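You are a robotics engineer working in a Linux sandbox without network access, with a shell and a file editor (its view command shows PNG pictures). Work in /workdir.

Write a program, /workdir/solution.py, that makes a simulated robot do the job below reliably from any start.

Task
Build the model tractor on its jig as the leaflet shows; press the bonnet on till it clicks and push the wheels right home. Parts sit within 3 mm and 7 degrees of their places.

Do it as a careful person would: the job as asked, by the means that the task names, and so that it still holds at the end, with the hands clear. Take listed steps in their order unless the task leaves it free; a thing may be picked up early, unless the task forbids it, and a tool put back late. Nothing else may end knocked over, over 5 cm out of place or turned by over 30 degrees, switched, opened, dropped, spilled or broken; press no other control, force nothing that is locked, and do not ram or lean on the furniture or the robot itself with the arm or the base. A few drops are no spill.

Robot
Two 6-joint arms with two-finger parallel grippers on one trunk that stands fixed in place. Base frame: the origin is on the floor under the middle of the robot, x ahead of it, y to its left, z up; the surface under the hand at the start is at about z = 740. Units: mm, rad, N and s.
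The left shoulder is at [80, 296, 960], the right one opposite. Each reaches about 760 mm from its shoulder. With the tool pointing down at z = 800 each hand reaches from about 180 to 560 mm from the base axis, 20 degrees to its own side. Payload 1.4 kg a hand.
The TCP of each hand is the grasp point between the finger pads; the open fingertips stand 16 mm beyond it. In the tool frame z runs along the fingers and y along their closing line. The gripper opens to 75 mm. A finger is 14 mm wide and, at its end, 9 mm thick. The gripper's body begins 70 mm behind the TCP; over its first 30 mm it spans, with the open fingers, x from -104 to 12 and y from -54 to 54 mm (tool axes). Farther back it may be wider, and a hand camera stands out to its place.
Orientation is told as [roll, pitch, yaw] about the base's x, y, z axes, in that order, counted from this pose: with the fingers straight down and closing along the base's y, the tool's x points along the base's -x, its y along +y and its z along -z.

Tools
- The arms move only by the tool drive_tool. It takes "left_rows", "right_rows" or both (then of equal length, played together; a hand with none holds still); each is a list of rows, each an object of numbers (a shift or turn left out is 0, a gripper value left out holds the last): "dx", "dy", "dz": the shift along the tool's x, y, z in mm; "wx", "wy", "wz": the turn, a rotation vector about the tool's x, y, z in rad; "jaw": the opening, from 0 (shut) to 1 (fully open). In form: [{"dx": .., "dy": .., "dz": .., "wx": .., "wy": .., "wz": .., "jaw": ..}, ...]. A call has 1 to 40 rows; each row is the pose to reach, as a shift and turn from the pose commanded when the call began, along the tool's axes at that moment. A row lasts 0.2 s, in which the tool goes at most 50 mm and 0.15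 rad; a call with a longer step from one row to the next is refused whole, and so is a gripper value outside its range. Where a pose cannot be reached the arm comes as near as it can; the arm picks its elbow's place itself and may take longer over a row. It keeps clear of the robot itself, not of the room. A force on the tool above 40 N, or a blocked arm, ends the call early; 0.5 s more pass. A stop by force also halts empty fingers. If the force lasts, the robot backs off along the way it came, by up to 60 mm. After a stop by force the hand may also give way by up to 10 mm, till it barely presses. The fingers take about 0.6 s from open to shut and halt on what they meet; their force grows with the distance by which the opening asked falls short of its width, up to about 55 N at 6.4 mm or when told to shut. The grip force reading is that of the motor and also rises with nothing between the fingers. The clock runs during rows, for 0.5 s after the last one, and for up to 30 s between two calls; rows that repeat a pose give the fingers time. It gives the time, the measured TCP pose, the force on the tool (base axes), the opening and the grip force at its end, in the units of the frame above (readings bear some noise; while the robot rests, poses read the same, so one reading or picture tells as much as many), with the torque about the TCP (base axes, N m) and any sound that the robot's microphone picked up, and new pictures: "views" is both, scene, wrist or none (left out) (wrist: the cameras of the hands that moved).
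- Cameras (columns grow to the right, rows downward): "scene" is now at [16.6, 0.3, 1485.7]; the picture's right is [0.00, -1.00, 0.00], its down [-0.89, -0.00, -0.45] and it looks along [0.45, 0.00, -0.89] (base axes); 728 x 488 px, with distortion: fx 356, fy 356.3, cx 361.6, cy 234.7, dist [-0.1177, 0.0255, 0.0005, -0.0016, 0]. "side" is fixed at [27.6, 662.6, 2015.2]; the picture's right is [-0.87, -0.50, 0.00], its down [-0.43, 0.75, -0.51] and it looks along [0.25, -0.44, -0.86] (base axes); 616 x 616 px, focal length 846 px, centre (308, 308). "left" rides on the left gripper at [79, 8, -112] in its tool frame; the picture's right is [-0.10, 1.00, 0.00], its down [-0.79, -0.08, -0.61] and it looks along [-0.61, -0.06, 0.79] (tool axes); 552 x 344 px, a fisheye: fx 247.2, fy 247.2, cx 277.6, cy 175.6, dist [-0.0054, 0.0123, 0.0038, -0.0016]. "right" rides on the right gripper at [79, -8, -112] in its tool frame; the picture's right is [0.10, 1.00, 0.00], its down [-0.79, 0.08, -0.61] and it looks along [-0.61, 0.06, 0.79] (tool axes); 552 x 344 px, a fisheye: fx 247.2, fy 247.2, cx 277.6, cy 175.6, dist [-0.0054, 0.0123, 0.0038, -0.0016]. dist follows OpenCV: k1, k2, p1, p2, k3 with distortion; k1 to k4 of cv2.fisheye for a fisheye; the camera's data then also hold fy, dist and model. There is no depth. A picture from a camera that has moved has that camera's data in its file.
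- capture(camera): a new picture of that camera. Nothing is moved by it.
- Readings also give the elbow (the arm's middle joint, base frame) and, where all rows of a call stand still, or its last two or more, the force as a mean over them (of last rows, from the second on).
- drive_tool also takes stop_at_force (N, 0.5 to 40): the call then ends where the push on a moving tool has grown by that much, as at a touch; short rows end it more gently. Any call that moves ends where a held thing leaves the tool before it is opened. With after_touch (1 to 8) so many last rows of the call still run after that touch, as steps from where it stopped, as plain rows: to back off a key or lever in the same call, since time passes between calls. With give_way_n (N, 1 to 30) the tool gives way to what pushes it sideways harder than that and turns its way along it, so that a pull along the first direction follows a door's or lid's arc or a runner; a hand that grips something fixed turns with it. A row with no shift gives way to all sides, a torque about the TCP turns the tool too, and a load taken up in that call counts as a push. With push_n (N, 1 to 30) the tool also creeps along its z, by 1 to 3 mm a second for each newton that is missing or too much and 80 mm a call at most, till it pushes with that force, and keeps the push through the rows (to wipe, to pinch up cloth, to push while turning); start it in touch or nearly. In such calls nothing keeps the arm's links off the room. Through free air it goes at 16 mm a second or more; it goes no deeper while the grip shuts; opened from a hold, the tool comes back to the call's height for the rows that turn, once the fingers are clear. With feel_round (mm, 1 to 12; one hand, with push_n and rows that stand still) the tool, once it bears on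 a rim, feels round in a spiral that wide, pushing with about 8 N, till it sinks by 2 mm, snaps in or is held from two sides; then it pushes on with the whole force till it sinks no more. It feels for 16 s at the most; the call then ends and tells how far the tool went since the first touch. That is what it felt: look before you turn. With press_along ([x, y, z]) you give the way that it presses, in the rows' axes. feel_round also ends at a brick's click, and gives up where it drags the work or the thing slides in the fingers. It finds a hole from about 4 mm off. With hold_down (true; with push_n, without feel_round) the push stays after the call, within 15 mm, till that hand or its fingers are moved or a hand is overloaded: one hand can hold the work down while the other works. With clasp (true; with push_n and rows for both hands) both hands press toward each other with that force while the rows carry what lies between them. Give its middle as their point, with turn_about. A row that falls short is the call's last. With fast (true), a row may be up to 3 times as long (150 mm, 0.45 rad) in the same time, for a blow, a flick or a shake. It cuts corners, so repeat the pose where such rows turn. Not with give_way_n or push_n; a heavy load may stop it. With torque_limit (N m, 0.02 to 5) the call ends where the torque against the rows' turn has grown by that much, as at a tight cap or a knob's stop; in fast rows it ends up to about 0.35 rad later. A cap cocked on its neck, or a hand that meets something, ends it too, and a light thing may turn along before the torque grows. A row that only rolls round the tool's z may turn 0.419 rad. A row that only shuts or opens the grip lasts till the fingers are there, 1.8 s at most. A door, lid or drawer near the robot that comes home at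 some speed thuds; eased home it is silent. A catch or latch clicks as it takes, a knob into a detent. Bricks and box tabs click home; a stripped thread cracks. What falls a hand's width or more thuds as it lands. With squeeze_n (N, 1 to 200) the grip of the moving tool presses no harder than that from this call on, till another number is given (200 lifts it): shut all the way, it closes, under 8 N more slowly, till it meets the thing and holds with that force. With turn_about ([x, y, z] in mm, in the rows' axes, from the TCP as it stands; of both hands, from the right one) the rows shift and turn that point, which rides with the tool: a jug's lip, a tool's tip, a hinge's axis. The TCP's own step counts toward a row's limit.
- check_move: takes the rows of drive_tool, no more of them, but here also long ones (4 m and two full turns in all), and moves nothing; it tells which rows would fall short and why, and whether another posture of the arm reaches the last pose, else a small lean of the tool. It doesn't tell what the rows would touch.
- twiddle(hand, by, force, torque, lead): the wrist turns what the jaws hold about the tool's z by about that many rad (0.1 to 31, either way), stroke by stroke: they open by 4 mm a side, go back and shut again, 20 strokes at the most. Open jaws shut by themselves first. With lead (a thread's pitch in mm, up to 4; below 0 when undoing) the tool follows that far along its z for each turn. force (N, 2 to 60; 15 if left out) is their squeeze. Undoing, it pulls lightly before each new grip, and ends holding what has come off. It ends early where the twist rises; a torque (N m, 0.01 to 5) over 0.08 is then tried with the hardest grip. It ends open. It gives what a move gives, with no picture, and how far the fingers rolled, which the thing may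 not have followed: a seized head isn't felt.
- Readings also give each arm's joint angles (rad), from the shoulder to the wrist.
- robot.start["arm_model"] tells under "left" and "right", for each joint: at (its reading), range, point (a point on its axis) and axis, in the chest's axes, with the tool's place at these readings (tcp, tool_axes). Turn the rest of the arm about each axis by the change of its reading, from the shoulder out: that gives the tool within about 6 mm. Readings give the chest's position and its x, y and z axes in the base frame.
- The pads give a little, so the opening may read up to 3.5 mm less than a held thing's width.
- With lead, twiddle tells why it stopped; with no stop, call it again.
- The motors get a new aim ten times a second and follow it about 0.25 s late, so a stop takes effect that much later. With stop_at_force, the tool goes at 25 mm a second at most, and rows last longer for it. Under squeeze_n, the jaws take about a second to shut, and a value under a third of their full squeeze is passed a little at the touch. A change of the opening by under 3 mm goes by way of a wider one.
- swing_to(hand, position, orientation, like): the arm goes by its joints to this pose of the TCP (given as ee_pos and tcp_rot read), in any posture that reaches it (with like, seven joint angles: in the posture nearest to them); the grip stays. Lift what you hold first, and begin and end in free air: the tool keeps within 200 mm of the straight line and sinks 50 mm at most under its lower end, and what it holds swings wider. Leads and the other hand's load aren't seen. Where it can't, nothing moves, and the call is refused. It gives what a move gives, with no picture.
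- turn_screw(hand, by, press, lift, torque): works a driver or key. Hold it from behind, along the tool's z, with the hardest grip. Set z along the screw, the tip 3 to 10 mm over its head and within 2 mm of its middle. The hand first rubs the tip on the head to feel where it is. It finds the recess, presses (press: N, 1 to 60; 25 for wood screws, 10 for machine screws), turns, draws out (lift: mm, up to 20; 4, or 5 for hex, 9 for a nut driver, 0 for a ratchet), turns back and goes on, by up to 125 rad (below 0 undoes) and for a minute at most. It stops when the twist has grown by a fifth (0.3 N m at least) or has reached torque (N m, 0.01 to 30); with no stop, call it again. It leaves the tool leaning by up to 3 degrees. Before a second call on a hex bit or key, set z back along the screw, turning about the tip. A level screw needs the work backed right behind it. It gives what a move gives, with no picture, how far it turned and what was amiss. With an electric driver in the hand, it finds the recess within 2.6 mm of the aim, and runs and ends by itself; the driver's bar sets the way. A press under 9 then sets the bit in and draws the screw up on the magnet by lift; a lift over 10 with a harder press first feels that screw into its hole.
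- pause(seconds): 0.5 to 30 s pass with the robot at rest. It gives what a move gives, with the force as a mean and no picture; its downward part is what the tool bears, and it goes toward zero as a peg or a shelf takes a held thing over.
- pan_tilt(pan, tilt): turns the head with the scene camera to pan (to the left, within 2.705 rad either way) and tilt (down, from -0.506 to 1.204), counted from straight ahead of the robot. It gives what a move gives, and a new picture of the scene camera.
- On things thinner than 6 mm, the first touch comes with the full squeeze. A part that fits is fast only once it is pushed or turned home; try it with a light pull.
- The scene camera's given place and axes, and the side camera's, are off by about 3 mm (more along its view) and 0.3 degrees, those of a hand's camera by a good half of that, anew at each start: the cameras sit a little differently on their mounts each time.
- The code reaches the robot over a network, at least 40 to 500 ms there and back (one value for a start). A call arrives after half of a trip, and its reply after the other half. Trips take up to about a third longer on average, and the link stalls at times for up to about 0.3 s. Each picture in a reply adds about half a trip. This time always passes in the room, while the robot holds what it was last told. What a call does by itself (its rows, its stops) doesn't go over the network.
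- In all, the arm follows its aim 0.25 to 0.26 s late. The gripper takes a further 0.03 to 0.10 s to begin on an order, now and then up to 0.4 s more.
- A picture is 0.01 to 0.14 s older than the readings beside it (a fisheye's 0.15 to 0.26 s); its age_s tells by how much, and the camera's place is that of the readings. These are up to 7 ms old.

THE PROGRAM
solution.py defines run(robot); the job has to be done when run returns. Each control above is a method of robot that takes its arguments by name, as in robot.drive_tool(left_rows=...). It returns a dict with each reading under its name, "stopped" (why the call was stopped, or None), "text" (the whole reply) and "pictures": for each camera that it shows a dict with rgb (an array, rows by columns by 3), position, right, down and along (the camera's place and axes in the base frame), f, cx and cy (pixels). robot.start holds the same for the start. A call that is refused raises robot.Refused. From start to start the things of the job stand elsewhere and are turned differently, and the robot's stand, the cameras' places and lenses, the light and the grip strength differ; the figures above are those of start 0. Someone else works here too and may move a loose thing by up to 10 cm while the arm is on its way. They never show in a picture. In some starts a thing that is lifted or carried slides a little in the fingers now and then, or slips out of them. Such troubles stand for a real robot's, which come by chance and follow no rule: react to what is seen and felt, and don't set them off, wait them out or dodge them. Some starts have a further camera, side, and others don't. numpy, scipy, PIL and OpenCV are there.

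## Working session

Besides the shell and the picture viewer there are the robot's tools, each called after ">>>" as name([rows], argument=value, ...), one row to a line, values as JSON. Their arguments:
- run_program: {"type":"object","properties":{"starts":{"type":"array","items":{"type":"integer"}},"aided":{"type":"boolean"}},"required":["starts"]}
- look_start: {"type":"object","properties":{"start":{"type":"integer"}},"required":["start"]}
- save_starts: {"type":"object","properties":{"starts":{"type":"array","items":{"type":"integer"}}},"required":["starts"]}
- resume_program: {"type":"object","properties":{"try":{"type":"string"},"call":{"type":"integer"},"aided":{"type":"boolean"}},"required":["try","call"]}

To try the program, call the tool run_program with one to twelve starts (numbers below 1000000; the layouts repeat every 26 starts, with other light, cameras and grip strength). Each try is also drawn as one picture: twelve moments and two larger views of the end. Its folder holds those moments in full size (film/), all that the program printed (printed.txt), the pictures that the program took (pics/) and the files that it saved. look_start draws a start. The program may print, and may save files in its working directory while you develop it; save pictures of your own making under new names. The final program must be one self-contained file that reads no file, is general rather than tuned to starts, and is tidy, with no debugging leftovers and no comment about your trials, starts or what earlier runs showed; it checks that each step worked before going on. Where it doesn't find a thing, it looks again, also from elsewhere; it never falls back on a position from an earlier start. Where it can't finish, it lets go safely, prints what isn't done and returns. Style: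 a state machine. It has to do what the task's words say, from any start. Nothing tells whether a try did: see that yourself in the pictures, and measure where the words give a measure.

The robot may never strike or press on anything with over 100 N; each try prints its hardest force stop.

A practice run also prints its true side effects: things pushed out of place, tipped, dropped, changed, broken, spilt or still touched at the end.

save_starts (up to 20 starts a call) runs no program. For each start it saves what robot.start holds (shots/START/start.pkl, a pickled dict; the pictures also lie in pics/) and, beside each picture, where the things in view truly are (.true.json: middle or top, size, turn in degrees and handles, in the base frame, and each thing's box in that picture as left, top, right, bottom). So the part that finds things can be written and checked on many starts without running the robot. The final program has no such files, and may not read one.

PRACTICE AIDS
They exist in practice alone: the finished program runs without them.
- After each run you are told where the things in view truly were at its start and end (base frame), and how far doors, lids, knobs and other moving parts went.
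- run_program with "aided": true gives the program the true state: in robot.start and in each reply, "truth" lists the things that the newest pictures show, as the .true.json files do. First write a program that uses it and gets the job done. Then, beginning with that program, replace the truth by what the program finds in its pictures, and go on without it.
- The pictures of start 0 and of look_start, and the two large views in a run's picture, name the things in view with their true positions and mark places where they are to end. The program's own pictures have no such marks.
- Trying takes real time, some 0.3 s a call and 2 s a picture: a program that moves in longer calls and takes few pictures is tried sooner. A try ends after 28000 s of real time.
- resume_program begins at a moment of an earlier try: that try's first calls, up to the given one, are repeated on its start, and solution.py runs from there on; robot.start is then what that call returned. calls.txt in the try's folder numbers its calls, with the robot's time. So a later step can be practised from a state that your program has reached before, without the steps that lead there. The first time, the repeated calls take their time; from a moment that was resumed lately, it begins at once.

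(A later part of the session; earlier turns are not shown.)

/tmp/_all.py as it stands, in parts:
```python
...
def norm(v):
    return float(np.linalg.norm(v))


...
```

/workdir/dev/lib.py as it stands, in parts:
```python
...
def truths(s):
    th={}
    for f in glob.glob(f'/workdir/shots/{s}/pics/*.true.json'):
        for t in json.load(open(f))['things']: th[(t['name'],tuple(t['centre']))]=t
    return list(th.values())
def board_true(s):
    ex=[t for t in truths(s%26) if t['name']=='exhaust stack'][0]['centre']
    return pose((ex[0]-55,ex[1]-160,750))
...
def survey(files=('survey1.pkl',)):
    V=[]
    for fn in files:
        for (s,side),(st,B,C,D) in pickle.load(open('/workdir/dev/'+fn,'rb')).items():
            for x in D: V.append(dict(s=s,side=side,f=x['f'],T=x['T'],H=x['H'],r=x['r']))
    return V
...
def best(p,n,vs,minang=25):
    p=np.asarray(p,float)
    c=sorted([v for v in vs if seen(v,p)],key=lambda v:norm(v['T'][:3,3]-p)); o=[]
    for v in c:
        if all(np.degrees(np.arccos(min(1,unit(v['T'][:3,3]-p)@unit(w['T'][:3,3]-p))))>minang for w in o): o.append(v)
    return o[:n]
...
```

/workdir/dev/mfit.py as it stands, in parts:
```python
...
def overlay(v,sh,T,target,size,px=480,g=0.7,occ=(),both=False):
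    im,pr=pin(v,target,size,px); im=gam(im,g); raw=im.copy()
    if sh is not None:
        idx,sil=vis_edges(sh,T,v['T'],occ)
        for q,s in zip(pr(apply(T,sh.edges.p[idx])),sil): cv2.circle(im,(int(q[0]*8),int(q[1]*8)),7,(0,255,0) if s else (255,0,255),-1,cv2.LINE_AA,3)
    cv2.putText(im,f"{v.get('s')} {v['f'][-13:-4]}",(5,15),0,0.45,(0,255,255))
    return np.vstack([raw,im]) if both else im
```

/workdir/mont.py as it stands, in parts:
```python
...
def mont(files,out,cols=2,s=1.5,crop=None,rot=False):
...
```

```bash
cd /workdir && cat src/30_mat.py src/40_shape.py
```

```text
# ----------------------------------------------------------------------------------------------
# The mat: its printed grid tells where a camera is. Board frame: origin on the mat under the
# middle of the chassis, x across the tractor (away from the robot), y toward its nose, z up.
# ----------------------------------------------------------------------------------------------
MAT_LO, MAT_HI = np.array([-123.0, -308.0]), np.array([193.0, 308.0])
LINES = (np.array([-103.3, -83.8, -63.8, -44.35, -24.3, -5.05, 15.0, 34.5, 54.5, 73.9, 93.9, 113.4, 133.4,
                   152.7, 172.8, 184.8]),
         np.array([-299.5, -287.5, -267.2, -247.9, -227.5, -208.3, -187.9, -168.7, -148.3, -129.05, -108.65, -89.4,
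                   -69.0, -49.75, -29.4, -10.2, 10.2, 29.4, 49.75, 69.0, 89.4, 108.65, 129.05, 148.3, 168.7, 187.9,
                   208.3, 227.5, 247.9, 267.2, 287.5, 299.5]))
PITCH = (19.73, 19.82)


def blueness(rgb):
    f = cv2.GaussianBlur(rgb.astype(np.float32), (0, 0), 0.8)
    return (f[..., 2] - f[..., 0]) / (f.sum(-1) + 25)


def mat_mask(rgb):
    b = blueness(rgb)
    strong = b[b > 0.12]
    level = np.median(strong) if strong.size > 200 else 0.24
    return b > 0.55 * level


def ridge_points(rgb, mask):
    """Middles and directions of the thin light lines on the mat."""
    inside = cv2.morphologyEx(mask.astype(np.uint8), cv2.MORPH_CLOSE, np.ones((3, 3), np.uint8))
    inside = cv2.erode(inside, np.ones((7, 7), np.uint8)) > 0
    g = np.log(cv2.GaussianBlur(rgb[..., :2].astype(np.float32).mean(-1), (0, 0), 1.0) + 8)
    gy, gx = np.gradient(g)
    xx, yy, xy = (cv2.Sobel(g, cv2.CV_32F, a, b, ksize=3) / 4 for a, b in ((2, 0), (0, 2), (1, 1)))
    strength = np.hypot((xx - yy) / 2, xy) - (xx + yy) / 2
    a, b = (cv2.GaussianBlur(m * strength, (0, 0), 1.8) for m in (yy - xx, -2 * xy))
    angle = 0.5 * np.arctan2(b, a)
    nx, ny = np.cos(angle), np.sin(angle)
    curve = xx * nx * nx + 2 * xy * nx * ny + yy * ny * ny
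    t = -(gx * nx + gy * ny) / np.minimum(curve, -1e-6)
    floor = max(0.006, 1.5 * np.median(np.abs(curve[inside]))) if inside.any() else 1
    v, u = np.nonzero(inside & (curve < -floor) & (np.abs(t * nx) <= 0.55) & (np.abs(t * ny) <= 0.55))
    n = np.stack([nx[v, u], ny[v, u]], 1).astype(float)
    return np.stack([u, v], 1) + n * t[v, u, None], n[:, ::-1] * [1, -1]


def on_plane(cam, rays, z=0.0):
    d = rays @ cam[:3, :3].T
    return cam[:3, 3] + d * ((z - cam[2, 3]) / np.minimum(d[..., 2], -1e-3))[..., None]


class Grid:
    """The grid lines that one picture shows."""

    def __init__(self, rgb, lens):
        self.mask = mat_mask(rgb)
        uv, along = ridge_points(rgb, self.mask)
        self.f = lens.f[0]
        self.rays = lens.rays(uv)
        self.planes = unit(np.cross(self.rays, lens.rays(uv + along)))

    def families(self, cam):
        """For each line piece: the board coordinate that is constant along it, and whether it is usable."""
        n = self.planes @ cam[:3, :3].T
        d = self.rays @ cam[:3, :3].T
        slant = np.abs(n[:, :2]) / np.sqrt(1 - d[:, :2] ** 2)
        return slant.argmax(1), (slant.min(1) < 0.35) & (d[:, 2] < -0.3)

    def search(self, cam, span):
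        """Turns (by up to span degrees) and shifts of the camera at which the lines repeat as printed."""
        k, ok = self.families(cam)
        d = self.rays @ cam[:3, :3].T
        steps = deg(np.arange(-span, span + 0.1, 1.5))
        turns = np.stack(np.meshgrid(steps, steps, steps), -1).reshape(-1, 3)
        Rs = Rotation.from_rotvec(turns).as_matrix().astype(np.float32)
        heights = cam[2, 3] * (1 + 0.016 * np.arange(-1, 1.01, 1 / max(2, round(65 * (4 + span) / cam[2, 3])))
                               * max(2, round(65 * (4 + span) / cam[2, 3])))
        sums = []
        for a in (0, 1):
            mine = np.nonzero(ok & (k == a))[0]
            if len(mine) < 15:
                return []
            mine = mine[np.argsort(d[mine, 2])][:max(150, int(0.75 * len(mine)))]
            q = Rs @ d[mine[::max(1, len(mine) // 200)]].T.astype(np.float32)
            wave = (q[:, a] / -q[:, 2])[:, None] * (2 * np.pi / PITCH[a] * heights).astype(np.float32)[:, None]
            sums.append(np.cos(wave).mean(-1) + 1j * np.sin(wave).mean(-1))
        score = np.abs(sums[0]) + np.abs(sums[1])
        found = []
        for i in np.argsort(-score.max(1))[:3]:
            j = score[i].argmax()
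            step = [0, 0, heights[j] - cam[2, 3]]
            for a in (0, 1):
                printed = np.exp(2j * np.pi / PITCH[a] * (LINES[a][1:-1] - cam[a, 3])).sum()
                step[a] = np.angle(printed * np.conj(sums[a][i, j])) / (2 * np.pi) * PITCH[a]
            found.append(nudged(cam, np.r_[step, turns[i]]))
        return found

    def terms(self, cam, width):
        """Misses (px) of the line pieces, their slopes for a nudge of the camera, and their weights."""
        k, ok = self.families(cam)
        p = on_plane(cam, self.rays)
        at = p[np.arange(len(p)), k]
        for a in (0, 1):
            lines = LINES[a]
            at[k == a] = lines[np.searchsorted((lines[1:] + lines[:-1]) / 2, at[k == a])]
            ok &= (p[:, a] > lines[0] - 3) & (p[:, a] < lines[-1] + 3)
        k, at, d = k[ok], at[ok], self.rays[ok] @ cam[:3, :3].T
        across = np.eye(3)[k]
        v = across * (at - cam[k, 3])[:, None] - EZ * cam[2, 3]
        n = np.cross(np.eye(3)[1 - k], v)
        size = np.linalg.norm(n, axis=1)
        n /= size[:, None]
        e = self.f * (n * d).sum(1)
        reach = cam[2, 3] / -d[:, 2]
        J = self.f * np.hstack([n / reach[:, None], np.cross(d, n)])
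        return e, J, np.maximum(1 - (e / width) ** 2, 0) ** 2

    def settle(self, cam, widths=(5, 4, 3, 2.5, 2, 1.5, 1.5)):
        """Fits the camera to the lines. Gives its pose, the weight of the support and its information."""
        damp = np.diag([0.02] * 3 + [500.0] * 3)
        for width in widths:
            e, J, w = self.terms(cam, width)
            H = (J.T * w) @ J
            cam = nudged(cam, -np.linalg.solve(H + damp, (J.T * w) @ e))
        return cam, float(w.sum()), H
# ----------------------------------------------------------------------------------------------
# Shapes: unions of painted convex solids, with their edges, surfaces and distance fields
# ----------------------------------------------------------------------------------------------
def box(xs, ys, zs, paint):
    return [(np.array([(x, y, z) for x in xs for y in ys for z in zs], float), paint)]


def pm(half, middle=0.0):
    return middle - half, middle + half


def rod(axis, middle, radius, ends, paint, sides=20):
    """A cylinder (or cone, with two radii) along axis 0, 1 or 2; middle gives the two other coordinates."""
    a = (np.arange(sides) + 0.5) * 2 * np.pi / sides
    radii = np.broadcast_to(radius, 2) * (1 + 3.3 / sides ** 2)
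    rings = [np.insert(middle + r * np.stack([np.cos(a), np.sin(a)], 1), axis, end, 1) for r, end in zip(radii, ends)]
    return [(np.vstack(rings), paint)]


def pocket(x, y, half_x, half_y, wall, zs, paint):
    """Four walls round an opening."""
    walls = []
    for s in (-1, 1):
        walls += box((x + s * half_x, x + s * (half_x + wall)), pm(half_y + wall, y), zs, paint)
        walls += box(pm(half_x, x), (y + s * half_y, y + s * (half_y + wall)), zs, paint)
    return walls


def moved(solids, T):
    return [(apply(T, v), paint) for v, paint in solids]


def both_sides(solids, axis=0):
    return solids + [(v * (1 - 2 * np.eye(3)[axis]), paint) for v, paint in solids]


class Shape:
    def __init__(self, solids, spacing=1.6):
        self.solids, self.spacing = solids, spacing
        self.paints = [paint for _, paint in solids]
        self.verts = np.vstack([v for v, _ in solids])
        self.lo, self.hi = self.verts.min(0), self.verts.max(0)
        self.middle = (self.lo + self.hi) / 2
        self.radius = np.linalg.norm(self.verts - self.middle, axis=1).max()
        planes, self.creases, self.faces, first = [], [], [], 0
        for i, (v, _) in enumerate(solids):
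            hull = ConvexHull(v)
            same = np.abs(hull.equations[:, None] - hull.equations).max(-1) < 1e-4
            face = same.argmax(1)
            planes.append(hull.equations[np.unique(face)])
            for t, others in enumerate(hull.neighbors):
                for o in others[(others > t) & (face[others] != face[t])]:
                    a, b = np.intersect1d(hull.simplices[t], hull.simplices[o]) + first
                    self.creases.append((a, b, hull.equations[t, :3], hull.equations[o, :3], i))
            for f in np.unique(face):
                n, ring = hull.equations[f, :3], np.unique(hull.simplices[face == f])
                d = v[ring] - v[ring].mean(0)
                self.faces.append((ring[np.argsort(angle_about(n, d[0], d))] + first, n, i))
            first += len(v)
        self.starts = np.cumsum([0] + [len(p) for p in planes[:-1]])
        self.planes = np.vstack(planes).astype(np.float32)

    def depths(self, pts):
        """How far each point lies outside each solid."""
        return np.maximum.reduceat(self.planes[:, :3] @ pts.T.astype(np.float32) + self.planes[:, 3:], self.starts).T

    def hits(self, eye, dirs):
        """For rays from one point: the multiple of each direction at which it enters the shape, and the solid."""
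        reach, solid = np.full(len(dirs), np.inf), np.zeros(len(dirs), int)
        u = unit(dirs)
        off = self.middle - eye
        close = np.nonzero(off @ off - (u @ off) ** 2 < self.radius ** 2)[0]
        out = (self.planes[:, :3] @ eye + self.planes[:, 3]).astype(np.float32)[:, None]
        for i in range(0, len(close), 1500):
            some = close[i:i + 1500]
            rate = self.planes[:, :3] @ dirs[some].T.astype(np.float32)
            rate[np.abs(rate) < 1e-9] = 1e-9
            t = -out / rate
            enter = np.maximum.reduceat(np.where(rate < 0, t, -np.inf), self.starts)
            leave = np.minimum.reduceat(np.where(rate > 0, t, np.inf), self.starts)
            enter[(enter > leave) | (enter < 0)] = np.inf
            reach[some], solid[some] = enter.min(0), enter.argmin(0)
        return reach, solid

    @cached_property
    def edges(self):
        """Points on the edges that can show: place, direction, the two faces' normals, sharpness and solid."""
        rows = []
        for a, b, n1, n2, i in self.creases:
            count = max(1, round(norm(self.verts[a] - self.verts[b]) / self.spacing))
            rows += [(a, b, i, (k + 0.5) / count, *n1, *n2) for k in range(count)]
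        rows = np.array(rows)
        (a, b, solid), share, n1, n2 = rows[:, :3].T.astype(int), rows[:, 3:4], rows[:, 4:7], rows[:, 7:]
        p = self.verts[a] * (1 - share) + self.verts[b] * share
        kind = np.unique(self.paints, return_inverse=True)[1]
        cosine = (n1 * n2).sum(1, keepdims=True)
        over1, over2 = unit(n1 - cosine * n2), unit(n2 - cosine * n1)
        beside = [self.depths(p + 0.3 * d - 0.15 * n) for d, n in ((over1, n2), (over2, n1))]
        alike = (kind[solid][:, None] == kind) & (solid[:, None] != np.arange(len(kind)))
        seam = (beside[0] < 0) & alike, (beside[1] < 0) & alike
        covered = (self.depths(p + 0.25 * unit(n1 + n2)) < 0).any(1)
        buried = (self.depths(p + 0.1 * (n1 - over1)) < 0).any(1) & (self.depths(p + 0.1 * (n2 - over2)) < 0).any(1)
        keep = ~buried & (covered | ~(seam[0].any(1) | seam[1].any(1)))
        return SimpleNamespace(p=p[keep], t=unit(self.verts[b] - self.verts[a])[keep], n1=n1[keep], n2=n2[keep],
                               sharp=cosine[keep, 0] < 0.75, solid=solid[keep], ends=(a[keep], b[keep], share[keep]))

    @cached_property
    def skin(self):
        """Points spread over the outer surface."""
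        pts = [self.verts]
        step = max(3.0, self.radius / 12)
        for a, b, *_ in self.creases:
            pts.append(np.linspace(self.verts[a], self.verts[b], 2 + int(norm(self.verts[a] - self.verts[b]) / step)))
        for ring, _, _ in self.faces:
            rim, middle = self.verts[ring], self.verts[ring].mean(0)
            rim = np.vstack([np.linspace(a, b, 2 + int(norm(a - b) / step)) for a, b in zip(rim, np.roll(rim, 1, 0))])
            pts += [middle + k * (rim - middle) for k in np.arange(0, 1, step / np.abs(rim - middle).max())]
        pts = np.vstack(pts)
        pts = pts[np.unique(np.round(pts / step), axis=0, return_index=True)[1]]
        return pts[self.depths(pts).min(1) > -0.5]

    @cached_property
    def field(self):
        step = max(1.0, self.radius / 60)
        origin = self.lo - FIELD_RANGE
        size = np.ceil((self.hi - self.lo + 2 * FIELD_RANGE) / step).astype(int) + 1
        depth = np.full(size, 9.0, np.float32)
        for (v, _), planes in zip(self.solids, np.split(self.planes, self.starts[1:])):
            lo, hi = (np.round((c - origin) / step).astype(int) for c in (v.min(0) - 3 * step, v.max(0) + 4 * step))
            x, y, z = np.ix_(*[(origin[i] + step * np.arange(lo[i], hi[i])).astype(np.float32) for i in range(3)])
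            d = reduce(np.maximum, (a * x + b * y + c * z + e for a, b, c, e in planes))
            part = depth[lo[0]:hi[0], lo[1]:hi[1], lo[2]:hi[2]]
            np.minimum(part, d, out=part)
        outer = ndimage.distance_transform_edt(depth > 0.6 * step) * step
        return origin, step, np.where(depth < 2 * step, depth, outer).astype(np.float32)

    def distance(self, pts):
        """Distance of points (in the shape's frame) from it, up to FIELD_RANGE."""
        near = ((pts > self.lo - FIELD_RANGE) & (pts < self.hi + FIELD_RANGE)).all(-1)
        d = np.full(near.shape, FIELD_RANGE)
        if near.any():
            origin, step, values = self.field
            d[near] = ndimage.map_coordinates(values, ((pts[near] - origin) / step).T, order=1, mode='nearest')
        return np.minimum(d, FIELD_RANGE)
```

```bash
cd /workdir && cat dev/lib.py dev/mfit.py dev/m_chassis.py dev/mk.py mont.py
```

```text
import glob, json, pickle, os, sys, time
_src = ''.join(open(f).read() + '\n\n' for f in sorted(glob.glob('/workdir/src/*.py')))
open('/tmp/_all.py','w').write(_src)
exec(compile(_src, '/tmp/_all.py', 'exec'))
sys.path.insert(0,'/workdir')
from mont import mont
np.set_printoptions(precision=2, suppress=True, linewidth=170)
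def loadpic(f):
    f=f[:-4] if f.endswith('.png') else f
    d=json.load(open(f+'.json')); d['rgb']=cv2.imread(f+'.png')[:,:,::-1].copy()
    for k in ('position','right','down','along'): d[k]=np.array(d[k])
    return d
def campose(d):
    R=np.stack([d['right'],d['down'],d['along']],1); u,s,vt=np.linalg.svd(R)
    return pose(d['position'],u@vt)
def save(f,rgb): cv2.imwrite(f,np.clip(rgb,0,255).astype(np.uint8)[:,:,::-1] if rgb.ndim==3 else np.clip(rgb,0,255).astype(np.uint8))
def truths(s):
    th={}
    for f in glob.glob(f'/workdir/shots/{s}/pics/*.true.json'):
        for t in json.load(open(f))['things']: th[(t['name'],tuple(t['centre']))]=t
    return list(th.values())
def board_true(s):
    ex=[t for t in truths(s%26) if t['name']=='exhaust stack'][0]['centre']
    return pose((ex[0]-55,ex[1]-160,750))
def plot(series,w=900,h=220,title=''):
    im=np.full((h,w,3),255,np.uint8); al=np.concatenate([np.asarray(s,float) for s in series]); lo,hi=al.min(),al.max()+1e-9
    cols=[(255,0,0),(0,0,255),(0,150,0),(200,0,200),(0,160,160),(120,120,0)]
    if lo<0<hi: y=int(h-10-(0-lo)/(hi-lo)*(h-20)); cv2.line(im,(0,y),(w,y),(200,200,200))
    for s,c in zip(series,cols):
        p=np.stack([np.linspace(10,w-10,len(s)),h-10-(np.asarray(s)-lo)/(hi-lo)*(h-20)],1).astype(np.int32)
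        cv2.polylines(im,[p],False,c,1)
        for q in p: cv2.circle(im,tuple(map(int,q)),2,c,-1)
    cv2.putText(im,f'{title} [{lo:.3g},{hi:.3g}]',(5,15),0,0.5,(0,0,0)); return im
def scatter(sets,w=450,h=260,title=''):
    im=np.full((h,w,3),255,np.uint8); al=np.concatenate([np.asarray(s,float) for s in sets]); lo,hi=al.min(0),al.max(0)+1e-9
    f=lambda p:(int(10+(p[0]-lo[0])/(hi[0]-lo[0])*(w-20)),int(h-10-(p[1]-lo[1])/(hi[1]-lo[1])*(h-20)))
    for x in range(-100,101,10): cv2.line(im,f((x,lo[1])),f((x,hi[1])),(225,225,225) if x else (150,150,150))
    for y in range(-100,101,5): cv2.line(im,f((lo[0],y)),f((hi[0],y)),(225,225,225) if y else (150,150,150))
    for s,c in zip(sets,[(255,0,0),(0,0,255),(0,150,0),(200,0,200),(0,160,160),(120,120,0)]):
        for p in s: cv2.circle(im,f(p),2,c,-1)
    cv2.putText(im,f'{title} {lo.round(0)} {hi.round(0)}',(5,15),0,0.45,(0,0,0)); return im
def lastrun(s): return sorted(glob.glob(f'/workdir/runs/*_start{s}'),key=lambda f:int(os.path.basename(f).split('_')[0]))[-1]
def survey(files=('survey1.pkl',)):
    V=[]
    for fn in files:
        for (s,side),(st,B,C,D) in pickle.load(open('/workdir/dev/'+fn,'rb')).items():
            for x in D: V.append(dict(s=s,side=side,f=x['f'],T=x['T'],H=x['H'],r=x['r']))
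    return V
def pin(v,target,size,px=500,up=None):
    """pinhole close-up toward target (board frame), 'size' mm across; returns image and projector"""
    d=loadpic(v['f']); L=Lens(d); T=v['T']; z=np.asarray(target,float)-T[:3,3]; dist=norm(z); z=unit(z)
    up=np.asarray(up if up is not None else (EZ if z[2]>-0.93 else EX),float); x=unit(np.cross(z,up)); y=np.cross(z,x)
    R=np.stack([x,y,z],1); f=px*dist/size; g=(np.arange(px)-px/2+0.5)/f
    rays=np.stack([*np.meshgrid(g,g),np.ones((px,px))],-1)@R.T@T[:3,:3]
    uv=L.project(rays).astype(np.float32); im=cv2.remap(d['rgb'],uv[...,0],uv[...,1],cv2.INTER_LANCZOS4)[:,:,::-1].copy()
    def proj(p):
        c=(np.asarray(p,float)-T[:3,3])@R; return c[...,:2]/c[...,2:]*f+px/2-0.5
    return im,proj
def seen(v,p,margin=25):
    L=v.get('L') or v.setdefault('L',Lens(loadpic(v['f']))); uv=L.project(apply(inv(v['T']),p))
    if not(margin<uv[1]<260 and np.hypot(uv[0]-277,uv[1]-175)<270-margin): return False
    return uv[1]<145-margin*0.6 or (225+margin<uv[0]<335-margin and uv[1]<240)  or (abs(uv[0]-280)>170)
def gam(im,g=0.7): return (255*(im/255.)**g).astype(np.uint8)
def best(p,n,vs,minang=25):
    p=np.asarray(p,float)
    c=sorted([v for v in vs if seen(v,p)],key=lambda v:norm(v['T'][:3,3]-p)); o=[]
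    for v in c:
        if all(np.degrees(np.arccos(min(1,unit(v['T'][:3,3]-p)@unit(w['T'][:3,3]-p))))>minang for w in o): o.append(v)
    return o[:n]
def tri(prs,pts,px,cols,x0=(0,0,50)):
    from scipy.optimize import least_squares
    f=lambda X:np.concatenate([prs[int(v//px)*cols+int(u//px)](X)-[u%px,v%px] for u,v in pts])
    r=least_squares(f,x0); return r.x.round(1),round(float(np.abs(r.fun).max()),1)
from lib import *
def vis_edges(sh,T,cam,occ=()):
    E=sh.edges; eye=apply(inv(T),cam[:3,3]); d=E.p-eye; u=unit(d)
    a,b=(E.n1*u).sum(1),(E.n2*u).sum(1); sil=a*b<0
    idx=np.nonzero(sil|(E.sharp&(a<-0.12)&(b<-0.12)))[0]
    dist=np.linalg.norm(d[idx],axis=1)
    ok=sh.hits(eye,u[idx])[0]>dist-0.8
    for o,To in occ: ok&=o.hits(apply(inv(To),cam[:3,3]),u[idx]@(To[:3,:3].T@T[:3,:3]).T)[0]>dist-0.8
    return idx[ok],sil[idx[ok]]
def peaks(img,uv,n,R):
    ts=np.arange(-R-1,R+1.01,0.5); tv=n[:,::-1]*[1,-1]; prof=0
    for k in (-0.8,0,0.8):
        q=(uv[:,None]+n[:,None]*ts[:,None]+k*tv[:,None]).astype(np.float32); prof=prof+cv2.remap(img,q[...,0],q[...,1],cv2.INTER_CUBIC)/3
    g=np.linalg.norm(prof[:,2:]-prof[:,:-2],axis=-1); l,c,r=g[:,:-2],g[:,1:-1],g[:,2:]
    pk=(c>l)&(c>=r); t=ts[2:-2]+0.25*(l-r)/np.minimum(l-2*c+r,-1e-6)
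    return t,np.where(pk,c,0)
_c={}
def vdata(v):
    if v['f'] not in _c:
        d=loadpic(v['f']); _c[v['f']]=(d['rgb'],Lens(d))
    return _c[v['f']]
def gripmask(side,_m={}):
    if side not in _m:
        ims=[cv2.imread(f).max(-1) for f in sorted(glob.glob(f'/workdir/runs/007_start0/pics/*_{side}.png'))]
        _m[side]=cv2.dilate((np.percentile(ims,30,axis=0)<75).astype(np.uint8)*(np.percentile(ims,85,axis=0)<110).astype(np.uint8),np.ones((17,17)))>0
    return _m[side]
def fit(build,P,obs,sigmas=(2.5,2,1.5,1,0.8,0.7),fixed=(),free=None,spacing=1.6,psd=2.0,occ=None,mask=True,camfree=False):
    """obs: list of (view,key); free: dict key->[T, sd6] object poses"""
    names=[k for k in P if k not in fixed]; P=dict(P); keys=list(free); P0=dict(P); T0={k:free[k][0] for k in keys}
    n=len(names)+6*len(keys)
    for sg in sigmas:
        sh=Shape(build(SimpleNamespace(**P)),spacing); a,b,s=sh.edges.ends
        dV=np.zeros((len(a),3,len(names)))
        for i,k in enumerate(names):
            V=np.vstack([v for v,_ in build(SimpleNamespace(**{**P,k:P[k]+0.01}))]); dv=(V-sh.verts)/0.01; dV[:,:,i]=dv[a]*(1-s)+dv[b]*s
        H=np.zeros((n,n)); g=np.zeros(n); tot=0; sw=0; se=0
        for v,key in obs:
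            rgb,L=vdata(v); T=free[key][0]; cam=v['T']; idx,sil=vis_edges(sh,T,cam,occ(v) if occ else ())
            if len(idx)<5: continue
            M=inv(cam)@T; pc=apply(M,sh.edges.p[idx]); uv=L.project(pc)
            Jp=np.stack([(L.project(pc+0.01*e)-uv)/0.01 for e in np.eye(3)],-1)
            tv=np.einsum('nij,nj->ni',Jp,sh.edges.t[idx]@M[:3,:3].T); ln=np.linalg.norm(tv,axis=1); nn=unit(tv)[:,::-1]*[1,-1]
            ok=(uv[:,1]>6)&(uv[:,1]<338)&(np.hypot(uv[:,0]-276,uv[:,1]-172)<262)&(pc[:,2]>0)
            if mask: ui=np.clip(uv.round().astype(int),0,[551,343]); ok&=~gripmask(v['side'])[ui[:,1],ui[:,0]]
            if ok.sum()<5: continue
            idx,uv,Jp,nn,ln,sil=[x[ok] for x in (idx,uv,Jp,nn,ln,sil)]
            t,st=peaks(rgb.astype(np.float32),uv,nn,int(np.ceil(2.5*sg)))
            w=np.clip((st-6)/40,0,1)*np.exp(-0.5*(t/sg)**2); W=w.sum(1); e=(w*t).sum(1)/(W+1e-9); W=W/(W+0.15)*np.minimum(ln*spacing/2,1)
            Jn=np.einsum('ni,nij->nj',nn,Jp)@cam[:3,:3].T
            J=np.zeros((len(idx),n)); J[:,:len(names)]=np.einsum('ni,nik->nk',Jn@T[:3,:3],dV[idx]); o=len(names)+6*keys.index(key)
            J[:,o:o+3]=Jn; J[:,o+3:o+6]=np.cross(sh.edges.p[idx]@T[:3,:3].T,Jn)
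            H+=(J.T*W)@J; g+=(J.T*W)@e; tot+=len(idx); sw+=W.sum(); se+=(W*e*e).sum()
        pr=np.r_[np.full(len(names),psd),np.concatenate([free[k][1] for k in keys])]**-2.0
        r0=np.r_[[P0[k]-P[k] for k in names],np.concatenate([gap(free[k][0],T0[k]) for k in keys])]
        A=H/8+np.diag(pr); x=np.linalg.solve(A,g/8+pr*r0)
        for i,k in enumerate(names): P[k]=round(float(P[k]+x[i]),2)
        for j,k in enumerate(keys): free[k][0]=nudged(free[k][0],x[len(names)+6*j:][:6])
    sd=np.sqrt(np.diag(np.linalg.inv(A)))
    print('pts',tot,'w %.2f rms %.2f'%(sw/tot,np.sqrt(se/sw)),' '.join(f"{k}={P[k]}"+('?' if sd[i]>0.3 else '') for i,k in enumerate(names)))
    return P
def overlay(v,sh,T,target,size,px=480,g=0.7,occ=(),both=False):
    im,pr=pin(v,target,size,px); im=gam(im,g); raw=im.copy()
    if sh is not None:
        idx,sil=vis_edges(sh,T,v['T'],occ)
        for q,s in zip(pr(apply(T,sh.edges.p[idx])),sil): cv2.circle(im,(int(q[0]*8),int(q[1]*8)),7,(0,255,0) if s else (255,0,255),-1,cv2.LINE_AA,3)
    cv2.putText(im,f"{v.get('s')} {v['f'][-13:-4]}",(5,15),0,0.45,(0,255,255))
    return np.vstack([raw,im]) if both else im
from mfit import *
def build(p):
    s=box(pm(p.fx),(p.g1,p.f1),(p.fz0,p.fz1),'grey')+box(pm(p.gx),(p.g0,p.g1),(p.fz0,p.gz),'grey')
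    s+=box(pm(p.dx),(p.d0,p.d1),(p.gz,p.dz),'grey')
    s+=pocket(0,p.ry,p.rx,p.rh,p.w,(p.fz1,p.rz),'grey')+pocket(0,p.ey,p.ex,p.eh,p.w,(p.fz1,p.ez),'grey')+pocket(0,p.sy,p.sx,p.sh,p.w2,(p.gz,p.sz),'grey')
    s+=rod(2,(0,p.cy),p.cr,(p.gz,p.cz),'black')+rod(2,(0,p.cy),p.pr,(p.cz,p.pz),'black')
    s+=box(pm(p.bx),pm(p.bh,p.fy),(p.bz0,p.bz1),'grey')+box(pm(p.hx),(p.h0,p.g0),(p.hz0,p.hz1),'dark')
    s+=both_sides(box((p.gx,p.ax),pm(p.ah,p.ay),(p.az0,p.az1),'grey')+pocket(p.mx,p.my,p.mw,p.mh,p.w3,(p.az1,p.mz),'grey')
       +rod(0,(p.ay,p.raz),p.rar,(p.ax,p.rax),'steel')+rod(0,(p.fy,p.faz),p.far,(p.bx,p.fax),'steel')+box((p.gx,p.px),(p.p0,p.p1),(p.pz0,p.pz1),'dark'))
    s+=box(pm(p.j1x),(p.j10,p.j11),(0,p.j1z),'wood')+both_sides(box((p.j2a,p.j2b),(p.j20,p.j21),(0,p.j2z),'wood')+box((p.j3a,p.j3b),(p.j30,p.j31),(0,p.j3z),'wood')+box((p.j4a,p.j4b),(p.j40,p.j41),(0,p.j4z),'wood'))
    return s
P=dict(fx=15,g1=10,f1=92,fz0=38,fz1=46,gx=15.5,g0=-76,gz=64,dx=15,d0=-1,d1=8,dz=84,ry=81,rx=12.5,rh=6.5,w=2,rz=52,ey=40,ex=11.7,eh=24.7,ez=51,sy=-56,sx=7.7,sh=7.7,w2=2,sz=72,
 cy=-16,cr=4.5,cz=95,pr=2.5,pz=105.5,bx=34,bh=4.5,fy=70,bz0=27,bz1=37,hx=6.5,h0=-94,hz0=39,hz1=42,ax=35,ah=12,ay=-55,az0=40,az1=61,mx=28,my=-55,mw=2.2,mh=9.5,w3=2,mz=70,raz=50,rar=3.2,rax=61,faz=32,far=2.3,fax=50,px=32,p0=-42,p1=-4,pz0=42,pz1=44,
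 j1x=13,j10=93.5,j11=100,j1z=44,j2a=15.5,j2b=22,j20=43,j21=57,j2z=43,j3a=16,j3b=22,j30=-1,j31=7,j3z=43,j4a=9,j4b=18,j40=-83,j41=-77,j4z=55)
if __name__=='__main__':
    V=[v for v in survey() if v['s']!=12 and norm(v['T'][:3,3]-[0,0,60])<330]; print(len(V))
    free={s:[np.eye(4),np.array([.001]*3+[1e-5]*3)] for s in (0,2,5)}
    P=fit(build,P,[(v,v['s']) for v in V],free=free,sigmas=(1.5,1.5,1.2,1,1,0.8,0.7,0.7),spacing=2.5); pickle.dump(P,open('chassisP.pkl','wb'))
    sh=Shape(build(SimpleNamespace(**P)),1.2)
    mont([overlay(v,sh,np.eye(4),p,125) for p in ([0,-45,70],[0,50,50]) for v in best(p,4,V,35)],'/workdir/v/a.png',4,1)
"""usage: mk.py [exp.py]  -> writes solution.py from src/*.py (+ the experiment, which overrides run)"""
import glob,sys
src='\n\n'.join(open(f).read().rstrip('\n')+'\n' for f in sorted(glob.glob('/workdir/src/*.py')))
for f in sys.argv[1:]: src+='\n\n'+open(f).read()
compile(src,'solution.py','exec')
open('/workdir/solution.py','w').write(src); print(len(src.splitlines()),'lines')
import sys,cv2,numpy as np
def mont(files,out,cols=2,s=1.5,crop=None,rot=False):
    ims=[]
    for f in files:
        im=cv2.imread(f) if isinstance(f,str) else f
        if crop: im=im[crop[1]:crop[3],crop[0]:crop[2]]
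        if rot: im=im[::-1,::-1]
        im=cv2.resize(im,None,fx=s,fy=s,interpolation=cv2.INTER_CUBIC) if s!=1 else im.copy()
        if isinstance(f,str): cv2.putText(im,f.split('/')[-1][:-4],(5,15),0,0.5,(0,255,255),1)
        ims.append(im)
    h=max(i.shape[0] for i in ims); w=max(i.shape[1] for i in ims)
    ims=[cv2.copyMakeBorder(i,0,h-i.shape[0],0,w-i.shape[1],0) for i in ims]
    while len(ims)%cols: ims.append(np.zeros_like(ims[0]))
    cv2.imwrite(out,np.vstack([np.hstack(ims[i:i+cols]) for i in range(0,len(ims),cols)]))
if __name__=='__main__':
    import glob
    d=sys.argv[1]; cols=int(sys.argv[2]); s=float(sys.argv[3])
    crop=None; a=sys.argv[4:]
    if ',' in a[0]: crop=[int(x) for x in a[0].split(',')]; a=a[1:]
    mont([sorted(glob.glob(f'{d}/pics/{x.zfill(3)}*.png'))[0] for x in a],'v/a.png',cols,s,crop)
```

```bash
cd /workdir && cat dev/e2.py dev/t7.py
```

```text
import time, pickle
class A0:
    def __init__(s,robot,side):
        s.robot,s.side,s.ch=robot,side,Chain(robot.start,side); s.cmd=read_pose(robot.start,side); s.qc=s.ch.ik(s.cmd)[0]; s.q=s.qc.copy()
    def run(s,path,views='none',jaw=None,hold=3):
        d=np.array([7,22,16,16,15,15])*1e-3; b=np.array([0,-3,-5,1,0,0])*1e-3
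        prev=s.q; sg=np.zeros(6); cs=[]; last=s.cmd
        for q in path:
            sg=np.where(np.abs(q-prev)>5e-4,np.sign(q-prev),sg); prev=q; cs.append(s.ch.fk(q+b+d*sg))
        out=[]
        for T in cs:
            g=gap(last,T); n=int(max(1,np.ceil(norm(g[:3])/45),np.ceil(norm(g[3:])/0.14)))
            out+=[nudged(last,g*(i+1)/n) for i in range(n)]; last=T
        out+=[out[-1]]*hold
        while out:
            now,out=out[:40],out[40:]
            rows=[dict(zip(('dx','dy','dz','wx','wy','wz'),map(float,np.r_[(inv(s.cmd)@T)[:3,3],turn_of(inv(s.cmd)@T)]))) for T in now]
            if jaw is not None: rows[0]['jaw']=jaw
            r=s.robot.drive_tool(**{s.side+'_rows':rows},views=views if not out else 'none'); s.cmd=now[-1]
            if r['stopped']: print('STOP',r['stopped'])
        s.q=s.ch.ik(read_pose(r,s.side))[0]; s.err=gap(s.ch.fk(path[-1]),read_pose(r,s.side)); return r
    def jpath(s,q0,q1):
        d,a=apart(s.ch.fk(q0),s.ch.fk(q1)); n=int(max(1,np.ceil(d/38),np.ceil(a/6.5)))
        return [q0+(q1-q0)*(i+1)/n for i in range(n)]
def strip(r): return {k:v for k,v in r.items() if k!='text'}
def run(robot):
    rng=np.random.default_rng(int(robot.start['left_ee_pos'][0]*10))
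    ex=[t for t in robot.start['truth'] if t['name']=='exhaust stack'][0]['centre']; B=pose((ex[0]-55,ex[1]-160,750))
    arms={s:A0(robot,s) for s in ('left','right')}; log=[]
    def park(s):
        a=arms[s]; k=1 if s=='left' else -1
        a.run(a.jpath(a.q,a.ch.ik(pose((230,480*k,1000),TOOL_DOWN))[0]))
    park('left');park('right')
    GP=np.array([[0,45,16],[0,-45,16],[-104,54,-70],[-104,-54,-70],[12,54,-70],[12,-54,-70],[95,20,-105],[95,-20,-105],[70,0,-90]],float)
    def safe(T):
        p=apply(inv(B)@T,GP); near=(np.abs(p[:,0])<130)&(np.abs(p[:,1])<170)
        return (p[:,2]>np.where(near,128,np.where(p[:,1]<-100,110,80))).all() and p[:,0].max()<235
    for s in ('left','right'):
        a=arms[s]; k=1 if s=='left' else -1; n=0
        while n<36:
            p=B[:3,3]+[rng.uniform(-150,190),k*rng.uniform(-120,330),rng.uniform(95,190)]
            T=pose(p,turn([rng.normal()*0.4,rng.uniform(-0.9,0.3),0])@turn([0,0,rng.uniform(-2.3,2.3)])@TOOL_DOWN)
            q,m=a.ch.ik(T); cam=inv(B)@T@pose((79,0,-112)); look=cam[:3,:3]@unit([-0.35,0,0.94]); hit=cam[:3,3]-look*cam[2,3]/min(look[2],-.01)
            if m<0.1 or not safe(T) or not(-100<hit[0]<170 and abs(hit[1])<280): continue
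            path=a.jpath(a.q,q)
            if len(path)>(14 if n else 40) or not all(safe(a.ch.fk(x)) for x in path): continue
            r=a.run(path,'wrist'); n+=1; pic=r.pop('pictures'); log.append((s,strip(r),a.err,a.cmd))
        a.run(a.jpath(a.q,a.ch.ik(pose((330,300*k,1000),turn([0,-0.3,0])@TOOL_DOWN))[0])); park(s)
        pickle.dump(({k:v for k,v in robot.start.items() if k!='pictures'},log),open('log.pkl','wb'))
from lib import *
S=pickle.load(open('survey1.pkl','rb'))
def feats(ch,B,C,x):
    q=x['q']; T,ax,pt=ch.frames(q); cam=T@C; p=cam[:3,3]
    J=np.vstack([np.cross(ax,p-pt).T,ax.T])
    cg=apply(T,[-40,0,-110]); 
    tau=np.cross(ax,cg-pt)[:,2]/100
    tau[1]+=(np.cross(ax[1],pt[2]-pt[1])[2]*1.5+np.cross(ax[1],pt[3]-pt[1])[2])/100; tau[2]+=np.cross(ax[2],pt[3]-pt[2])[2]/100
    lag=ch.ik(x['cmd'])[0]-q; sg=np.clip(lag/np.array([5,15,10,10,10,10])*1e3,-1,1)
    F={'dq':(J,0.04),'C':(np.vstack([T[:3,:3],np.zeros((3,3))]),2),'Cr':(np.vstack([np.zeros((3,3)),T[:3,:3]]),0.004),'base':(np.eye(6)[:,:3],6),
       'baser':(np.vstack([np.cross(np.eye(3),p-pt[0]).T,np.eye(3)]),0.005),
       'grav':(J*tau,0.01),'sg':(J*np.tanh(tau/0.05),0.005),'dir':(J*sg,0.003),'gain':(J*(q-ch.at),0.01),'sin':(np.hstack([J*np.sin(q),J*np.cos(q)]),0.01),
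       'sin2':(np.hstack([J*np.sin(2*q),J*np.cos(2*q)]),0.005),
       'len':(np.vstack([unit(np.array([pt[2]-pt[1],pt[3]-pt[2]])).T,np.zeros((3,2))]),1.5)}
    return F,gap(inv(B)@cam,x['T']),J
for names in (['dq','C','base'],['dq','C','Cr','base','baser'],['dq','C','Cr','base','grav'],['dq','C','Cr','base','sg'],['dq','C','Cr','base','dir'],['dq','C','Cr','base','gain'],['dq','C','Cr','base','sin2'],['dq','C','Cr','base','len'],['dq','C','Cr','base','grav','sg'],['dq','C','Cr','base','grav','sg','dir'],['dq','C','Cr','base','grav','sg','dir','gain'],['dq','C','Cr','base','baser','grav','sg','dir','gain','len','sin']):
    R=[];P=[];Q=[]
    for (s,side),(st,B,C,D) in S.items():
        ch=Chain(st,side); Z=[feats(ch,B,C,x) for x in D]; W=np.array([1,1,1,250,250,250])/0.4
        A=np.array([np.hstack([F[n][0]*F[n][1] for n in names])*W[:,None] for F,g,J in Z]); y=np.array([g*W for F,g,J in Z])
        H=np.einsum('nij,nik->jk',A,A)+np.eye(A.shape[2]); b=np.einsum('nij,ni->j',A,y)
        for i in range(len(Z)):
            p=np.linalg.solve(H-A[i].T@A[i],b-A[i].T@y[i]); R.append((y[i]-A[i]@p)/W); Q.append(np.linalg.solve(Z[i][2],R[-1]))
        P.append(np.linalg.solve(H,b)*np.concatenate([np.full(Z[0][0][n][0].shape[1],Z[0][0][n][1]) for n in names]))
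    R=np.array(R); R[:,3:]*=57.3; print(names,R.std(0),'q',np.median(np.abs(Q),0)*1480)
    if names[-1] in('dir','gain') and len(names)>6: print((np.array(P)[:,15:]*1e3).round(0).astype(int))
```

View /workdir/start0/pics/000_side.png

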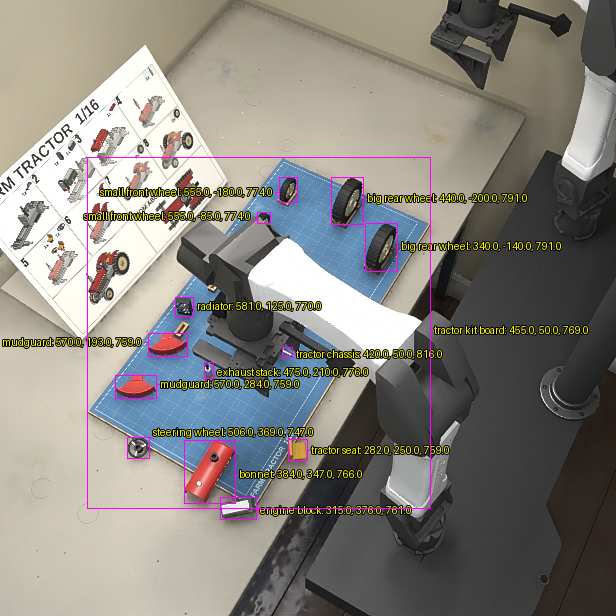

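```bash
cd /workdir && python3 - <<'E'
import sys; sys.path.insert(0,'dev')
from lib import *
for s in (0,2,5,12):
    B=board_true(s)
    print(s,B[:3,3])
    for t in sorted(truths(s),key=lambda t:t['name']):
        c=np.array(t['centre'])-B[:3,3]
        print('  ',t['name'],c,t['size'],t['yaw'],t.get('tilt'))
print(truths(0)[0])
E
```

```text
0 [420.  50. 750.]
   big rear wheel [ -80. -190.   41.] [84.0, 83.0, 22.0] -90.0 90
   big rear wheel [  20. -250.   41.] [84.0, 83.0, 22.0] -90.0 90
   bonnet [-36. 297.  16.] [92.0, 37.0, 32.0] 93.0 0
   engine block [-105.  326.   11.] [48.0, 22.0, 31.0] 39.0 17
   exhaust stack [ 55. 160.  26.] [12.0, 12.0, 52.0] -90.0 0
   mudguard [150. 234.   9.] [64.0, 19.0, 41.0] -148.0 90
   mudguard [150. 143.   9.] [64.0, 19.0, 41.0] -140.0 90
   radiator [161.  75.  20.] [12.0, 24.0, 40.0] 112.0 0
   small front wheel [ 135. -135.   24.] [48.0, 47.0, 13.0] -90.0 90
   small front wheel [ 135. -230.   24.] [48.0, 47.0, 13.0] -90.0 90
   steering wheel [ 86. 319.  -3.] [34.0, 34.0, 12.0] -12.0 7
   tractor chassis [ 0.  0. 66.] [188.0, 122.0, 79.0] -90.0 0
   tractor kit board [35.  0. 19.] [620.0, 320.0, 58.0] -90.0 0
   tractor seat [-138.  200.    9.] [27.0, 28.0, 38.0] 35.0 0
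2 [420.   0. 750.]
   big rear wheel [ -80. -190.   41.] [84.0, 83.0, 22.0] -90.0 90
   big rear wheel [  20. -250.   41.] [84.0, 83.0, 22.0] -90.0 90
   bonnet [-15. 206.  16.] [92.0, 37.0, 32.0] -90.0 0
   engine block [ -6. 368.   5.] [48.0, 22.0, 31.0] 98.0 0
   exhaust stack [ 55. 160.  26.] [12.0, 12.0, 52.0] -90.0 0
   mudguard [ 46. 116.   9.] [64.0, 19.0, 41.0] 3.0 90
   mudguard [  64. -221.    9.] [64.0, 19.0, 41.0] -98.0 90
   radiator [-158.  236.   10.] [12.0, 24.0, 40.0] -45.0 0
   small front wheel [ 135. -135.   24.] [48.0, 47.0, 13.0] -90.0 90
   small front wheel [ 135. -230.   24.] [48.0, 47.0, 13.0] -90.0 90
   steering wheel [ 15. 293.   6.] [34.0, 34.0, 12.0] 88.0 0
   tractor chassis [ 0.  0. 66.] [188.0, 122.0, 79.0] -90.0 0
   tractor kit board [35.  0. 19.] [620.0, 320.0, 58.0] -90.0 0
   tractor seat [184.  73.  19.] [27.0, 28.0, 38.0] 125.0 0
5 [420.   0. 750.]
   big rear wheel [ -80. -190.   41.] [84.0, 83.0, 22.0] -90.0 90
   big rear wheel [  20. -250.   41.] [84.0, 83.0, 22.0] -90.0 90
   bonnet [-15. 206.  16.] [92.0, 37.0, 32.0] -90.0 0
   engine block [ -2. 339.   5.] [48.0, 22.0, 31.0] 23.0 0
   exhaust stack [ 55. 160.  26.] [12.0, 12.0, 52.0] -90.0 0
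   mudguard [ 195. -201.   10.] [64.0, 19.0, 41.0] 43.0 104
   mudguard [-89.  41.   9.] [64.0, 19.0, 41.0] 98.0 90
   radiator [121. 284.  20.] [12.0, 24.0, 40.0] -174.0 0
   small front wheel [ 135. -135.   24.] [48.0, 47.0, 13.0] -90.0 90
   small front wheel [ 135. -230.   24.] [48.0, 47.0, 13.0] -90.0 90
   steering wheel [108. 230.   6.] [34.0, 34.0, 12.0] -47.0 0
   tractor chassis [ 0.  0. 66.] [188.0, 122.0, 79.0] -90.0 0
   tractor kit board [35.  0. 19.] [620.0, 320.0, 58.0] -90.0 0
   tractor seat [-126.  347.    3.] [27.0, 28.0, 38.0] 118.0 69
12 [420.   0. 750.]
   big rear wheel [ -80. -190.   41.] [84.0, 83.0, 22.0] -90.0 90
   big rear wheel [  20. -250.   41.] [84.0, 83.0, 22.0] -90.0 90
   bonnet [ -6. 229.  16.] [92.0, 37.0, 32.0] 34.0 0
   engine block [ 76. 246.  15.] [48.0, 22.0, 31.0] 114.0 0
   exhaust stack [ 55. 160.  26.] [12.0, 12.0, 52.0] -90.0 0
   mudguard [-109.  249.    9.] [64.0, 19.0, 41.0] 92.0 90
   mudguard [  77. -135.    9.] [64.0, 19.0, 41.0] -167.0 90
   radiator [-28. 350.   2.] [12.0, 24.0, 40.0] 17.0 90
   small front wheel [ 135. -135.   24.] [48.0, 47.0, 13.0] -90.0 90
   small front wheel [ 135. -230.   24.] [48.0, 47.0, 13.0] -90.0 90
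   steering wheel [ 32. 379.  -4.] [34.0, 34.0, 12.0] 19.0 0
   tractor seat [189. 233.  19.] [27.0, 28.0, 38.0] 81.0 0
{'name': 'engine block', 'centre': [315.0, 376.0, 761.0], 'size': [48.0, 22.0, 31.0], 'yaw': 39.0, 'tilt': 17, 'foot_top_z': [740.0, 783.0], 'box': [347, 38, 383, 76]}
```

```bash
cd /workdir && python3 - <<'E'
import sys; sys.path.insert(0,'dev')
from lib import *
ab={'bonnet':'B','engine block':'E','mudguard':'M','radiator':'R','steering wheel':'W','tractor seat':'S'}
for s in range(26):
    try: B=board_true(s)
    except Exception as e: print(s,'no'); continue
    o=[]
    for t in sorted(truths(s),key=lambda t:t['name']):
        if t['name'] in ab:
            c=np.array(t['centre'])-B[:3,3]
            o.append(f"{ab[t['name']]}({c[0]:.0f},{c[1]:.0f},{c[2]:.0f};{t['yaw']:.0f}"+(f",T{t['tilt']}" if t.get('tilt') else '')+')')
    print(s,B[:2,3].astype(int),' '.join(o))
E
```

```text
0 [420  50] B(-36,297,16;93) E(-105,326,11;39,T17) M(150,234,9;-148,T90) M(150,143,9;-140,T90) R(161,75,20;112) W(86,319,-3;-12,T7) S(-138,200,9;35)
1 [470   0] B(38,221,16;12) E(-117,58,15;46) M(-55,128,9;-13,T90) M(83,-178,9;138,T90) R(33,373,10;-98) W(75,309,6;-3) S(-78,210,19;-74)
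2 [420   0] B(-15,206,16;-90) E(-6,368,5;98) M(46,116,9;3,T90) M(64,-221,9;-98,T90) R(-158,236,10;-45) W(15,293,6;88) S(184,73,19;125)
3 [370 -50] B(-10,224,16;-109) E(74,258,15;-52) M(199,209,8;90,T120) M(171,-317,7;3,T115) R(129,81,20;-165) W(-40,384,-4;123) S(-82,298,19;74)
4 [420   0] B(-65,159,16;88) E(100,-40,15;-131) M(132,60,9;-42,T90) M(70,-180,9;-115,T90) R(-97,-71,20;50) W(54,229,6;91) S(28,350,9;-49)
5 [420   0] B(-15,206,16;-90) E(-2,339,5;23) M(195,-201,10;43,T104) M(-89,41,9;98,T90) R(121,284,20;-174) W(108,230,6;-47) S(-126,347,3;118,T69)
6 [470 100] B(-46,173,16;28) E(74,221,15;164) M(125,67,9;6,T90) M(-94,-34,9;-90,T90) R(-142,21,10;39) W(79,294,6;-180) S(260,247,9;9)
7 [ 420 -100] B(-15,206,16;-90) E(-115,90,15;-74) M(133,107,7;-25,T56) M(-112,42,9;-174,T90) R(139,298,20;89) W(18,354,-4;173) S(98,196,19;144)
8 [370  50] B(-15,206,16;-90) E(141,-68,15;61) M(162,161,9;-177,T90) M(71,-263,5;-91,T60) R(50,245,20;170) W(85,365,-4;43) S(132,257,19;-119)
9 [420  50] B(-65,203,16;-114) E(25,326,11;87,T16) M(29,249,9;164,T90) M(134,-35,9;20,T90) R(120,294,20;43) W(-54,349,-4;-40) S(-147,194,9;97)
10 [470 -50] B(-60,208,16;-55) E(-168,9,1;-71,T90) M(98,-4,9;-103,T90) M(34,-150,9;166,T90) R(-155,231,10;-32) W(-60,377,-4;25) S(24,232,19;-108)
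11 [370 100] B(-25,246,16;-74) E(-117,155,15;-34) M(109,51,9;-164,T90) M(-140,3,6;-108,T109) R(-28,343,10;-31) W(104,267,6;-38) S(169,250,19;-156)
12 [420   0] B(-6,229,16;34) E(76,246,15;114) M(-109,249,9;92,T90) M(77,-135,9;-167,T90) R(-28,350,2;17,T90) W(32,379,-4;19) S(189,233,19;81)
13 [470   0] B(2,157,16;107) E(9,328,11;59,T15) M(-122,7,9;113,T90) M(93,323,7;-78,T87) R(-121,183,20;176) W(103,176,6;20) S(95,119,19;150)
14 [420   0] B(-26,165,16;25) E(84,332,11;127,T13) M(111,169,9;12,T90) M(-113,95,9;120,T90) R(-12,248,20;177) W(110,246,6;-151) S(-27,335,9;-148)
15 [470  50] B(-15,206,16;-90) E(-142,255,5;91) M(123,52,9;88,T90) M(56,-141,9;42,T90) R(52,296,20;-35) W(6,318,-3;164,T7) S(101,240,19;-178)
16 [470   0] B(-15,206,16;-90) E(-156,93,1;93,T90) M(30,-149,9;165,T90) M(-117,-8,9;0,T90) R(-69,291,20;135) W(42,298,6;-128) S(-38,363,9;109)
17 [470 100] B(-15,206,16;-90) E(-116,24,15;-1) M(161,39,9;176,T90) M(72,-284,9;-143,T90) R(-82,187,20;-73) W(78,320,-3;-176,T6) S(-97,304,19;86)
18 [520  50] B(-15,206,16;-90) E(-124,89,15;112) M(163,205,9;-73,T90) M(-112,-18,9;122,T90) R(-139,172,10;138) W(45,277,6;83) S(-31,301,19;-26)
19 [420 -50] B(-15,206,16;-90) E(-121,239,15;159) M(79,-172,9;-155,T90) M(119,53,9;-166,T90) R(-87,70,20;-16) W(93,240,6;12) S(-154,39,9;146)
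20 [370 100] B(-23,267,16;-81) E(-161,-83,1;-77,T90) M(201,-168,8;95,T116) M(79,-154,9;-20,T90) R(85,376,10;40) W(142,339,-4;-112) S(-107,201,19;98)
21 [370   0] B(-30,178,16;17) E(92,203,15;-102) M(-132,296,7;-91,T115) M(120,25,9;-43,T90) R(191,271,20;-141) W(22,285,6;-90) S(182,89,19;-74)
22 [420  50] B(-15,206,16;-90) E(-132,358,5;-135) M(96,342,-1;-176,T90) M(175,19,9;-67,T90) R(114,30,20;-131) W(59,232,6;101) S(-12,300,19;-132)
23 [ 420 -100] B(-15,206,16;-90) E(132,229,15;-104) M(199,122,2;-53,T73) M(136,-74,9;37,T90) R(67,256,20;110) W(16,331,-4;25) S(-89,295,19;25)
24 [470 -50] B(-15,206,16;-90) E(-154,188,5;88) M(96,-32,9;-123,T90) M(-140,-73,6;-22,T94) R(-120,103,20;147) W(105,307,6;-10) S(-150,292,3;177,T69)
25 [520  50] B(-15,206,16;-90) E(-117,149,15;-173) M(-111,-32,9;-169,T90) M(2,124,9;-11,T90) R(79,292,20;125) W(28,287,6;-15) S(177,154,19;178)
```

```bash
cd /workdir/dev && cat > t10.py <<'E'
from mfit import *
V=survey()
name=sys.argv[1]; size=float(sys.argv[2]); ims=[]
for s in (0,2,5,12):
    B=board_true(s)
    for t in truths(s):
        if t['name']==name:
            c=np.array(t['centre'])-B[:3,3]
            for v in best(c,int(sys.argv[3]) if len(sys.argv)>3 else 3,[v for v in V if v['s']==s],35):
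                ims.append((norm(v['T'][:3,3]-c),overlay(v,None,None,c,size,380)))
ims=[i for d,i in sorted(ims,key=lambda x:x[0])[:12]]
mont(ims,'/workdir/v/a.png',4,1)
E
python3 t10.py bonnet 115
```

```text
(no output)
```

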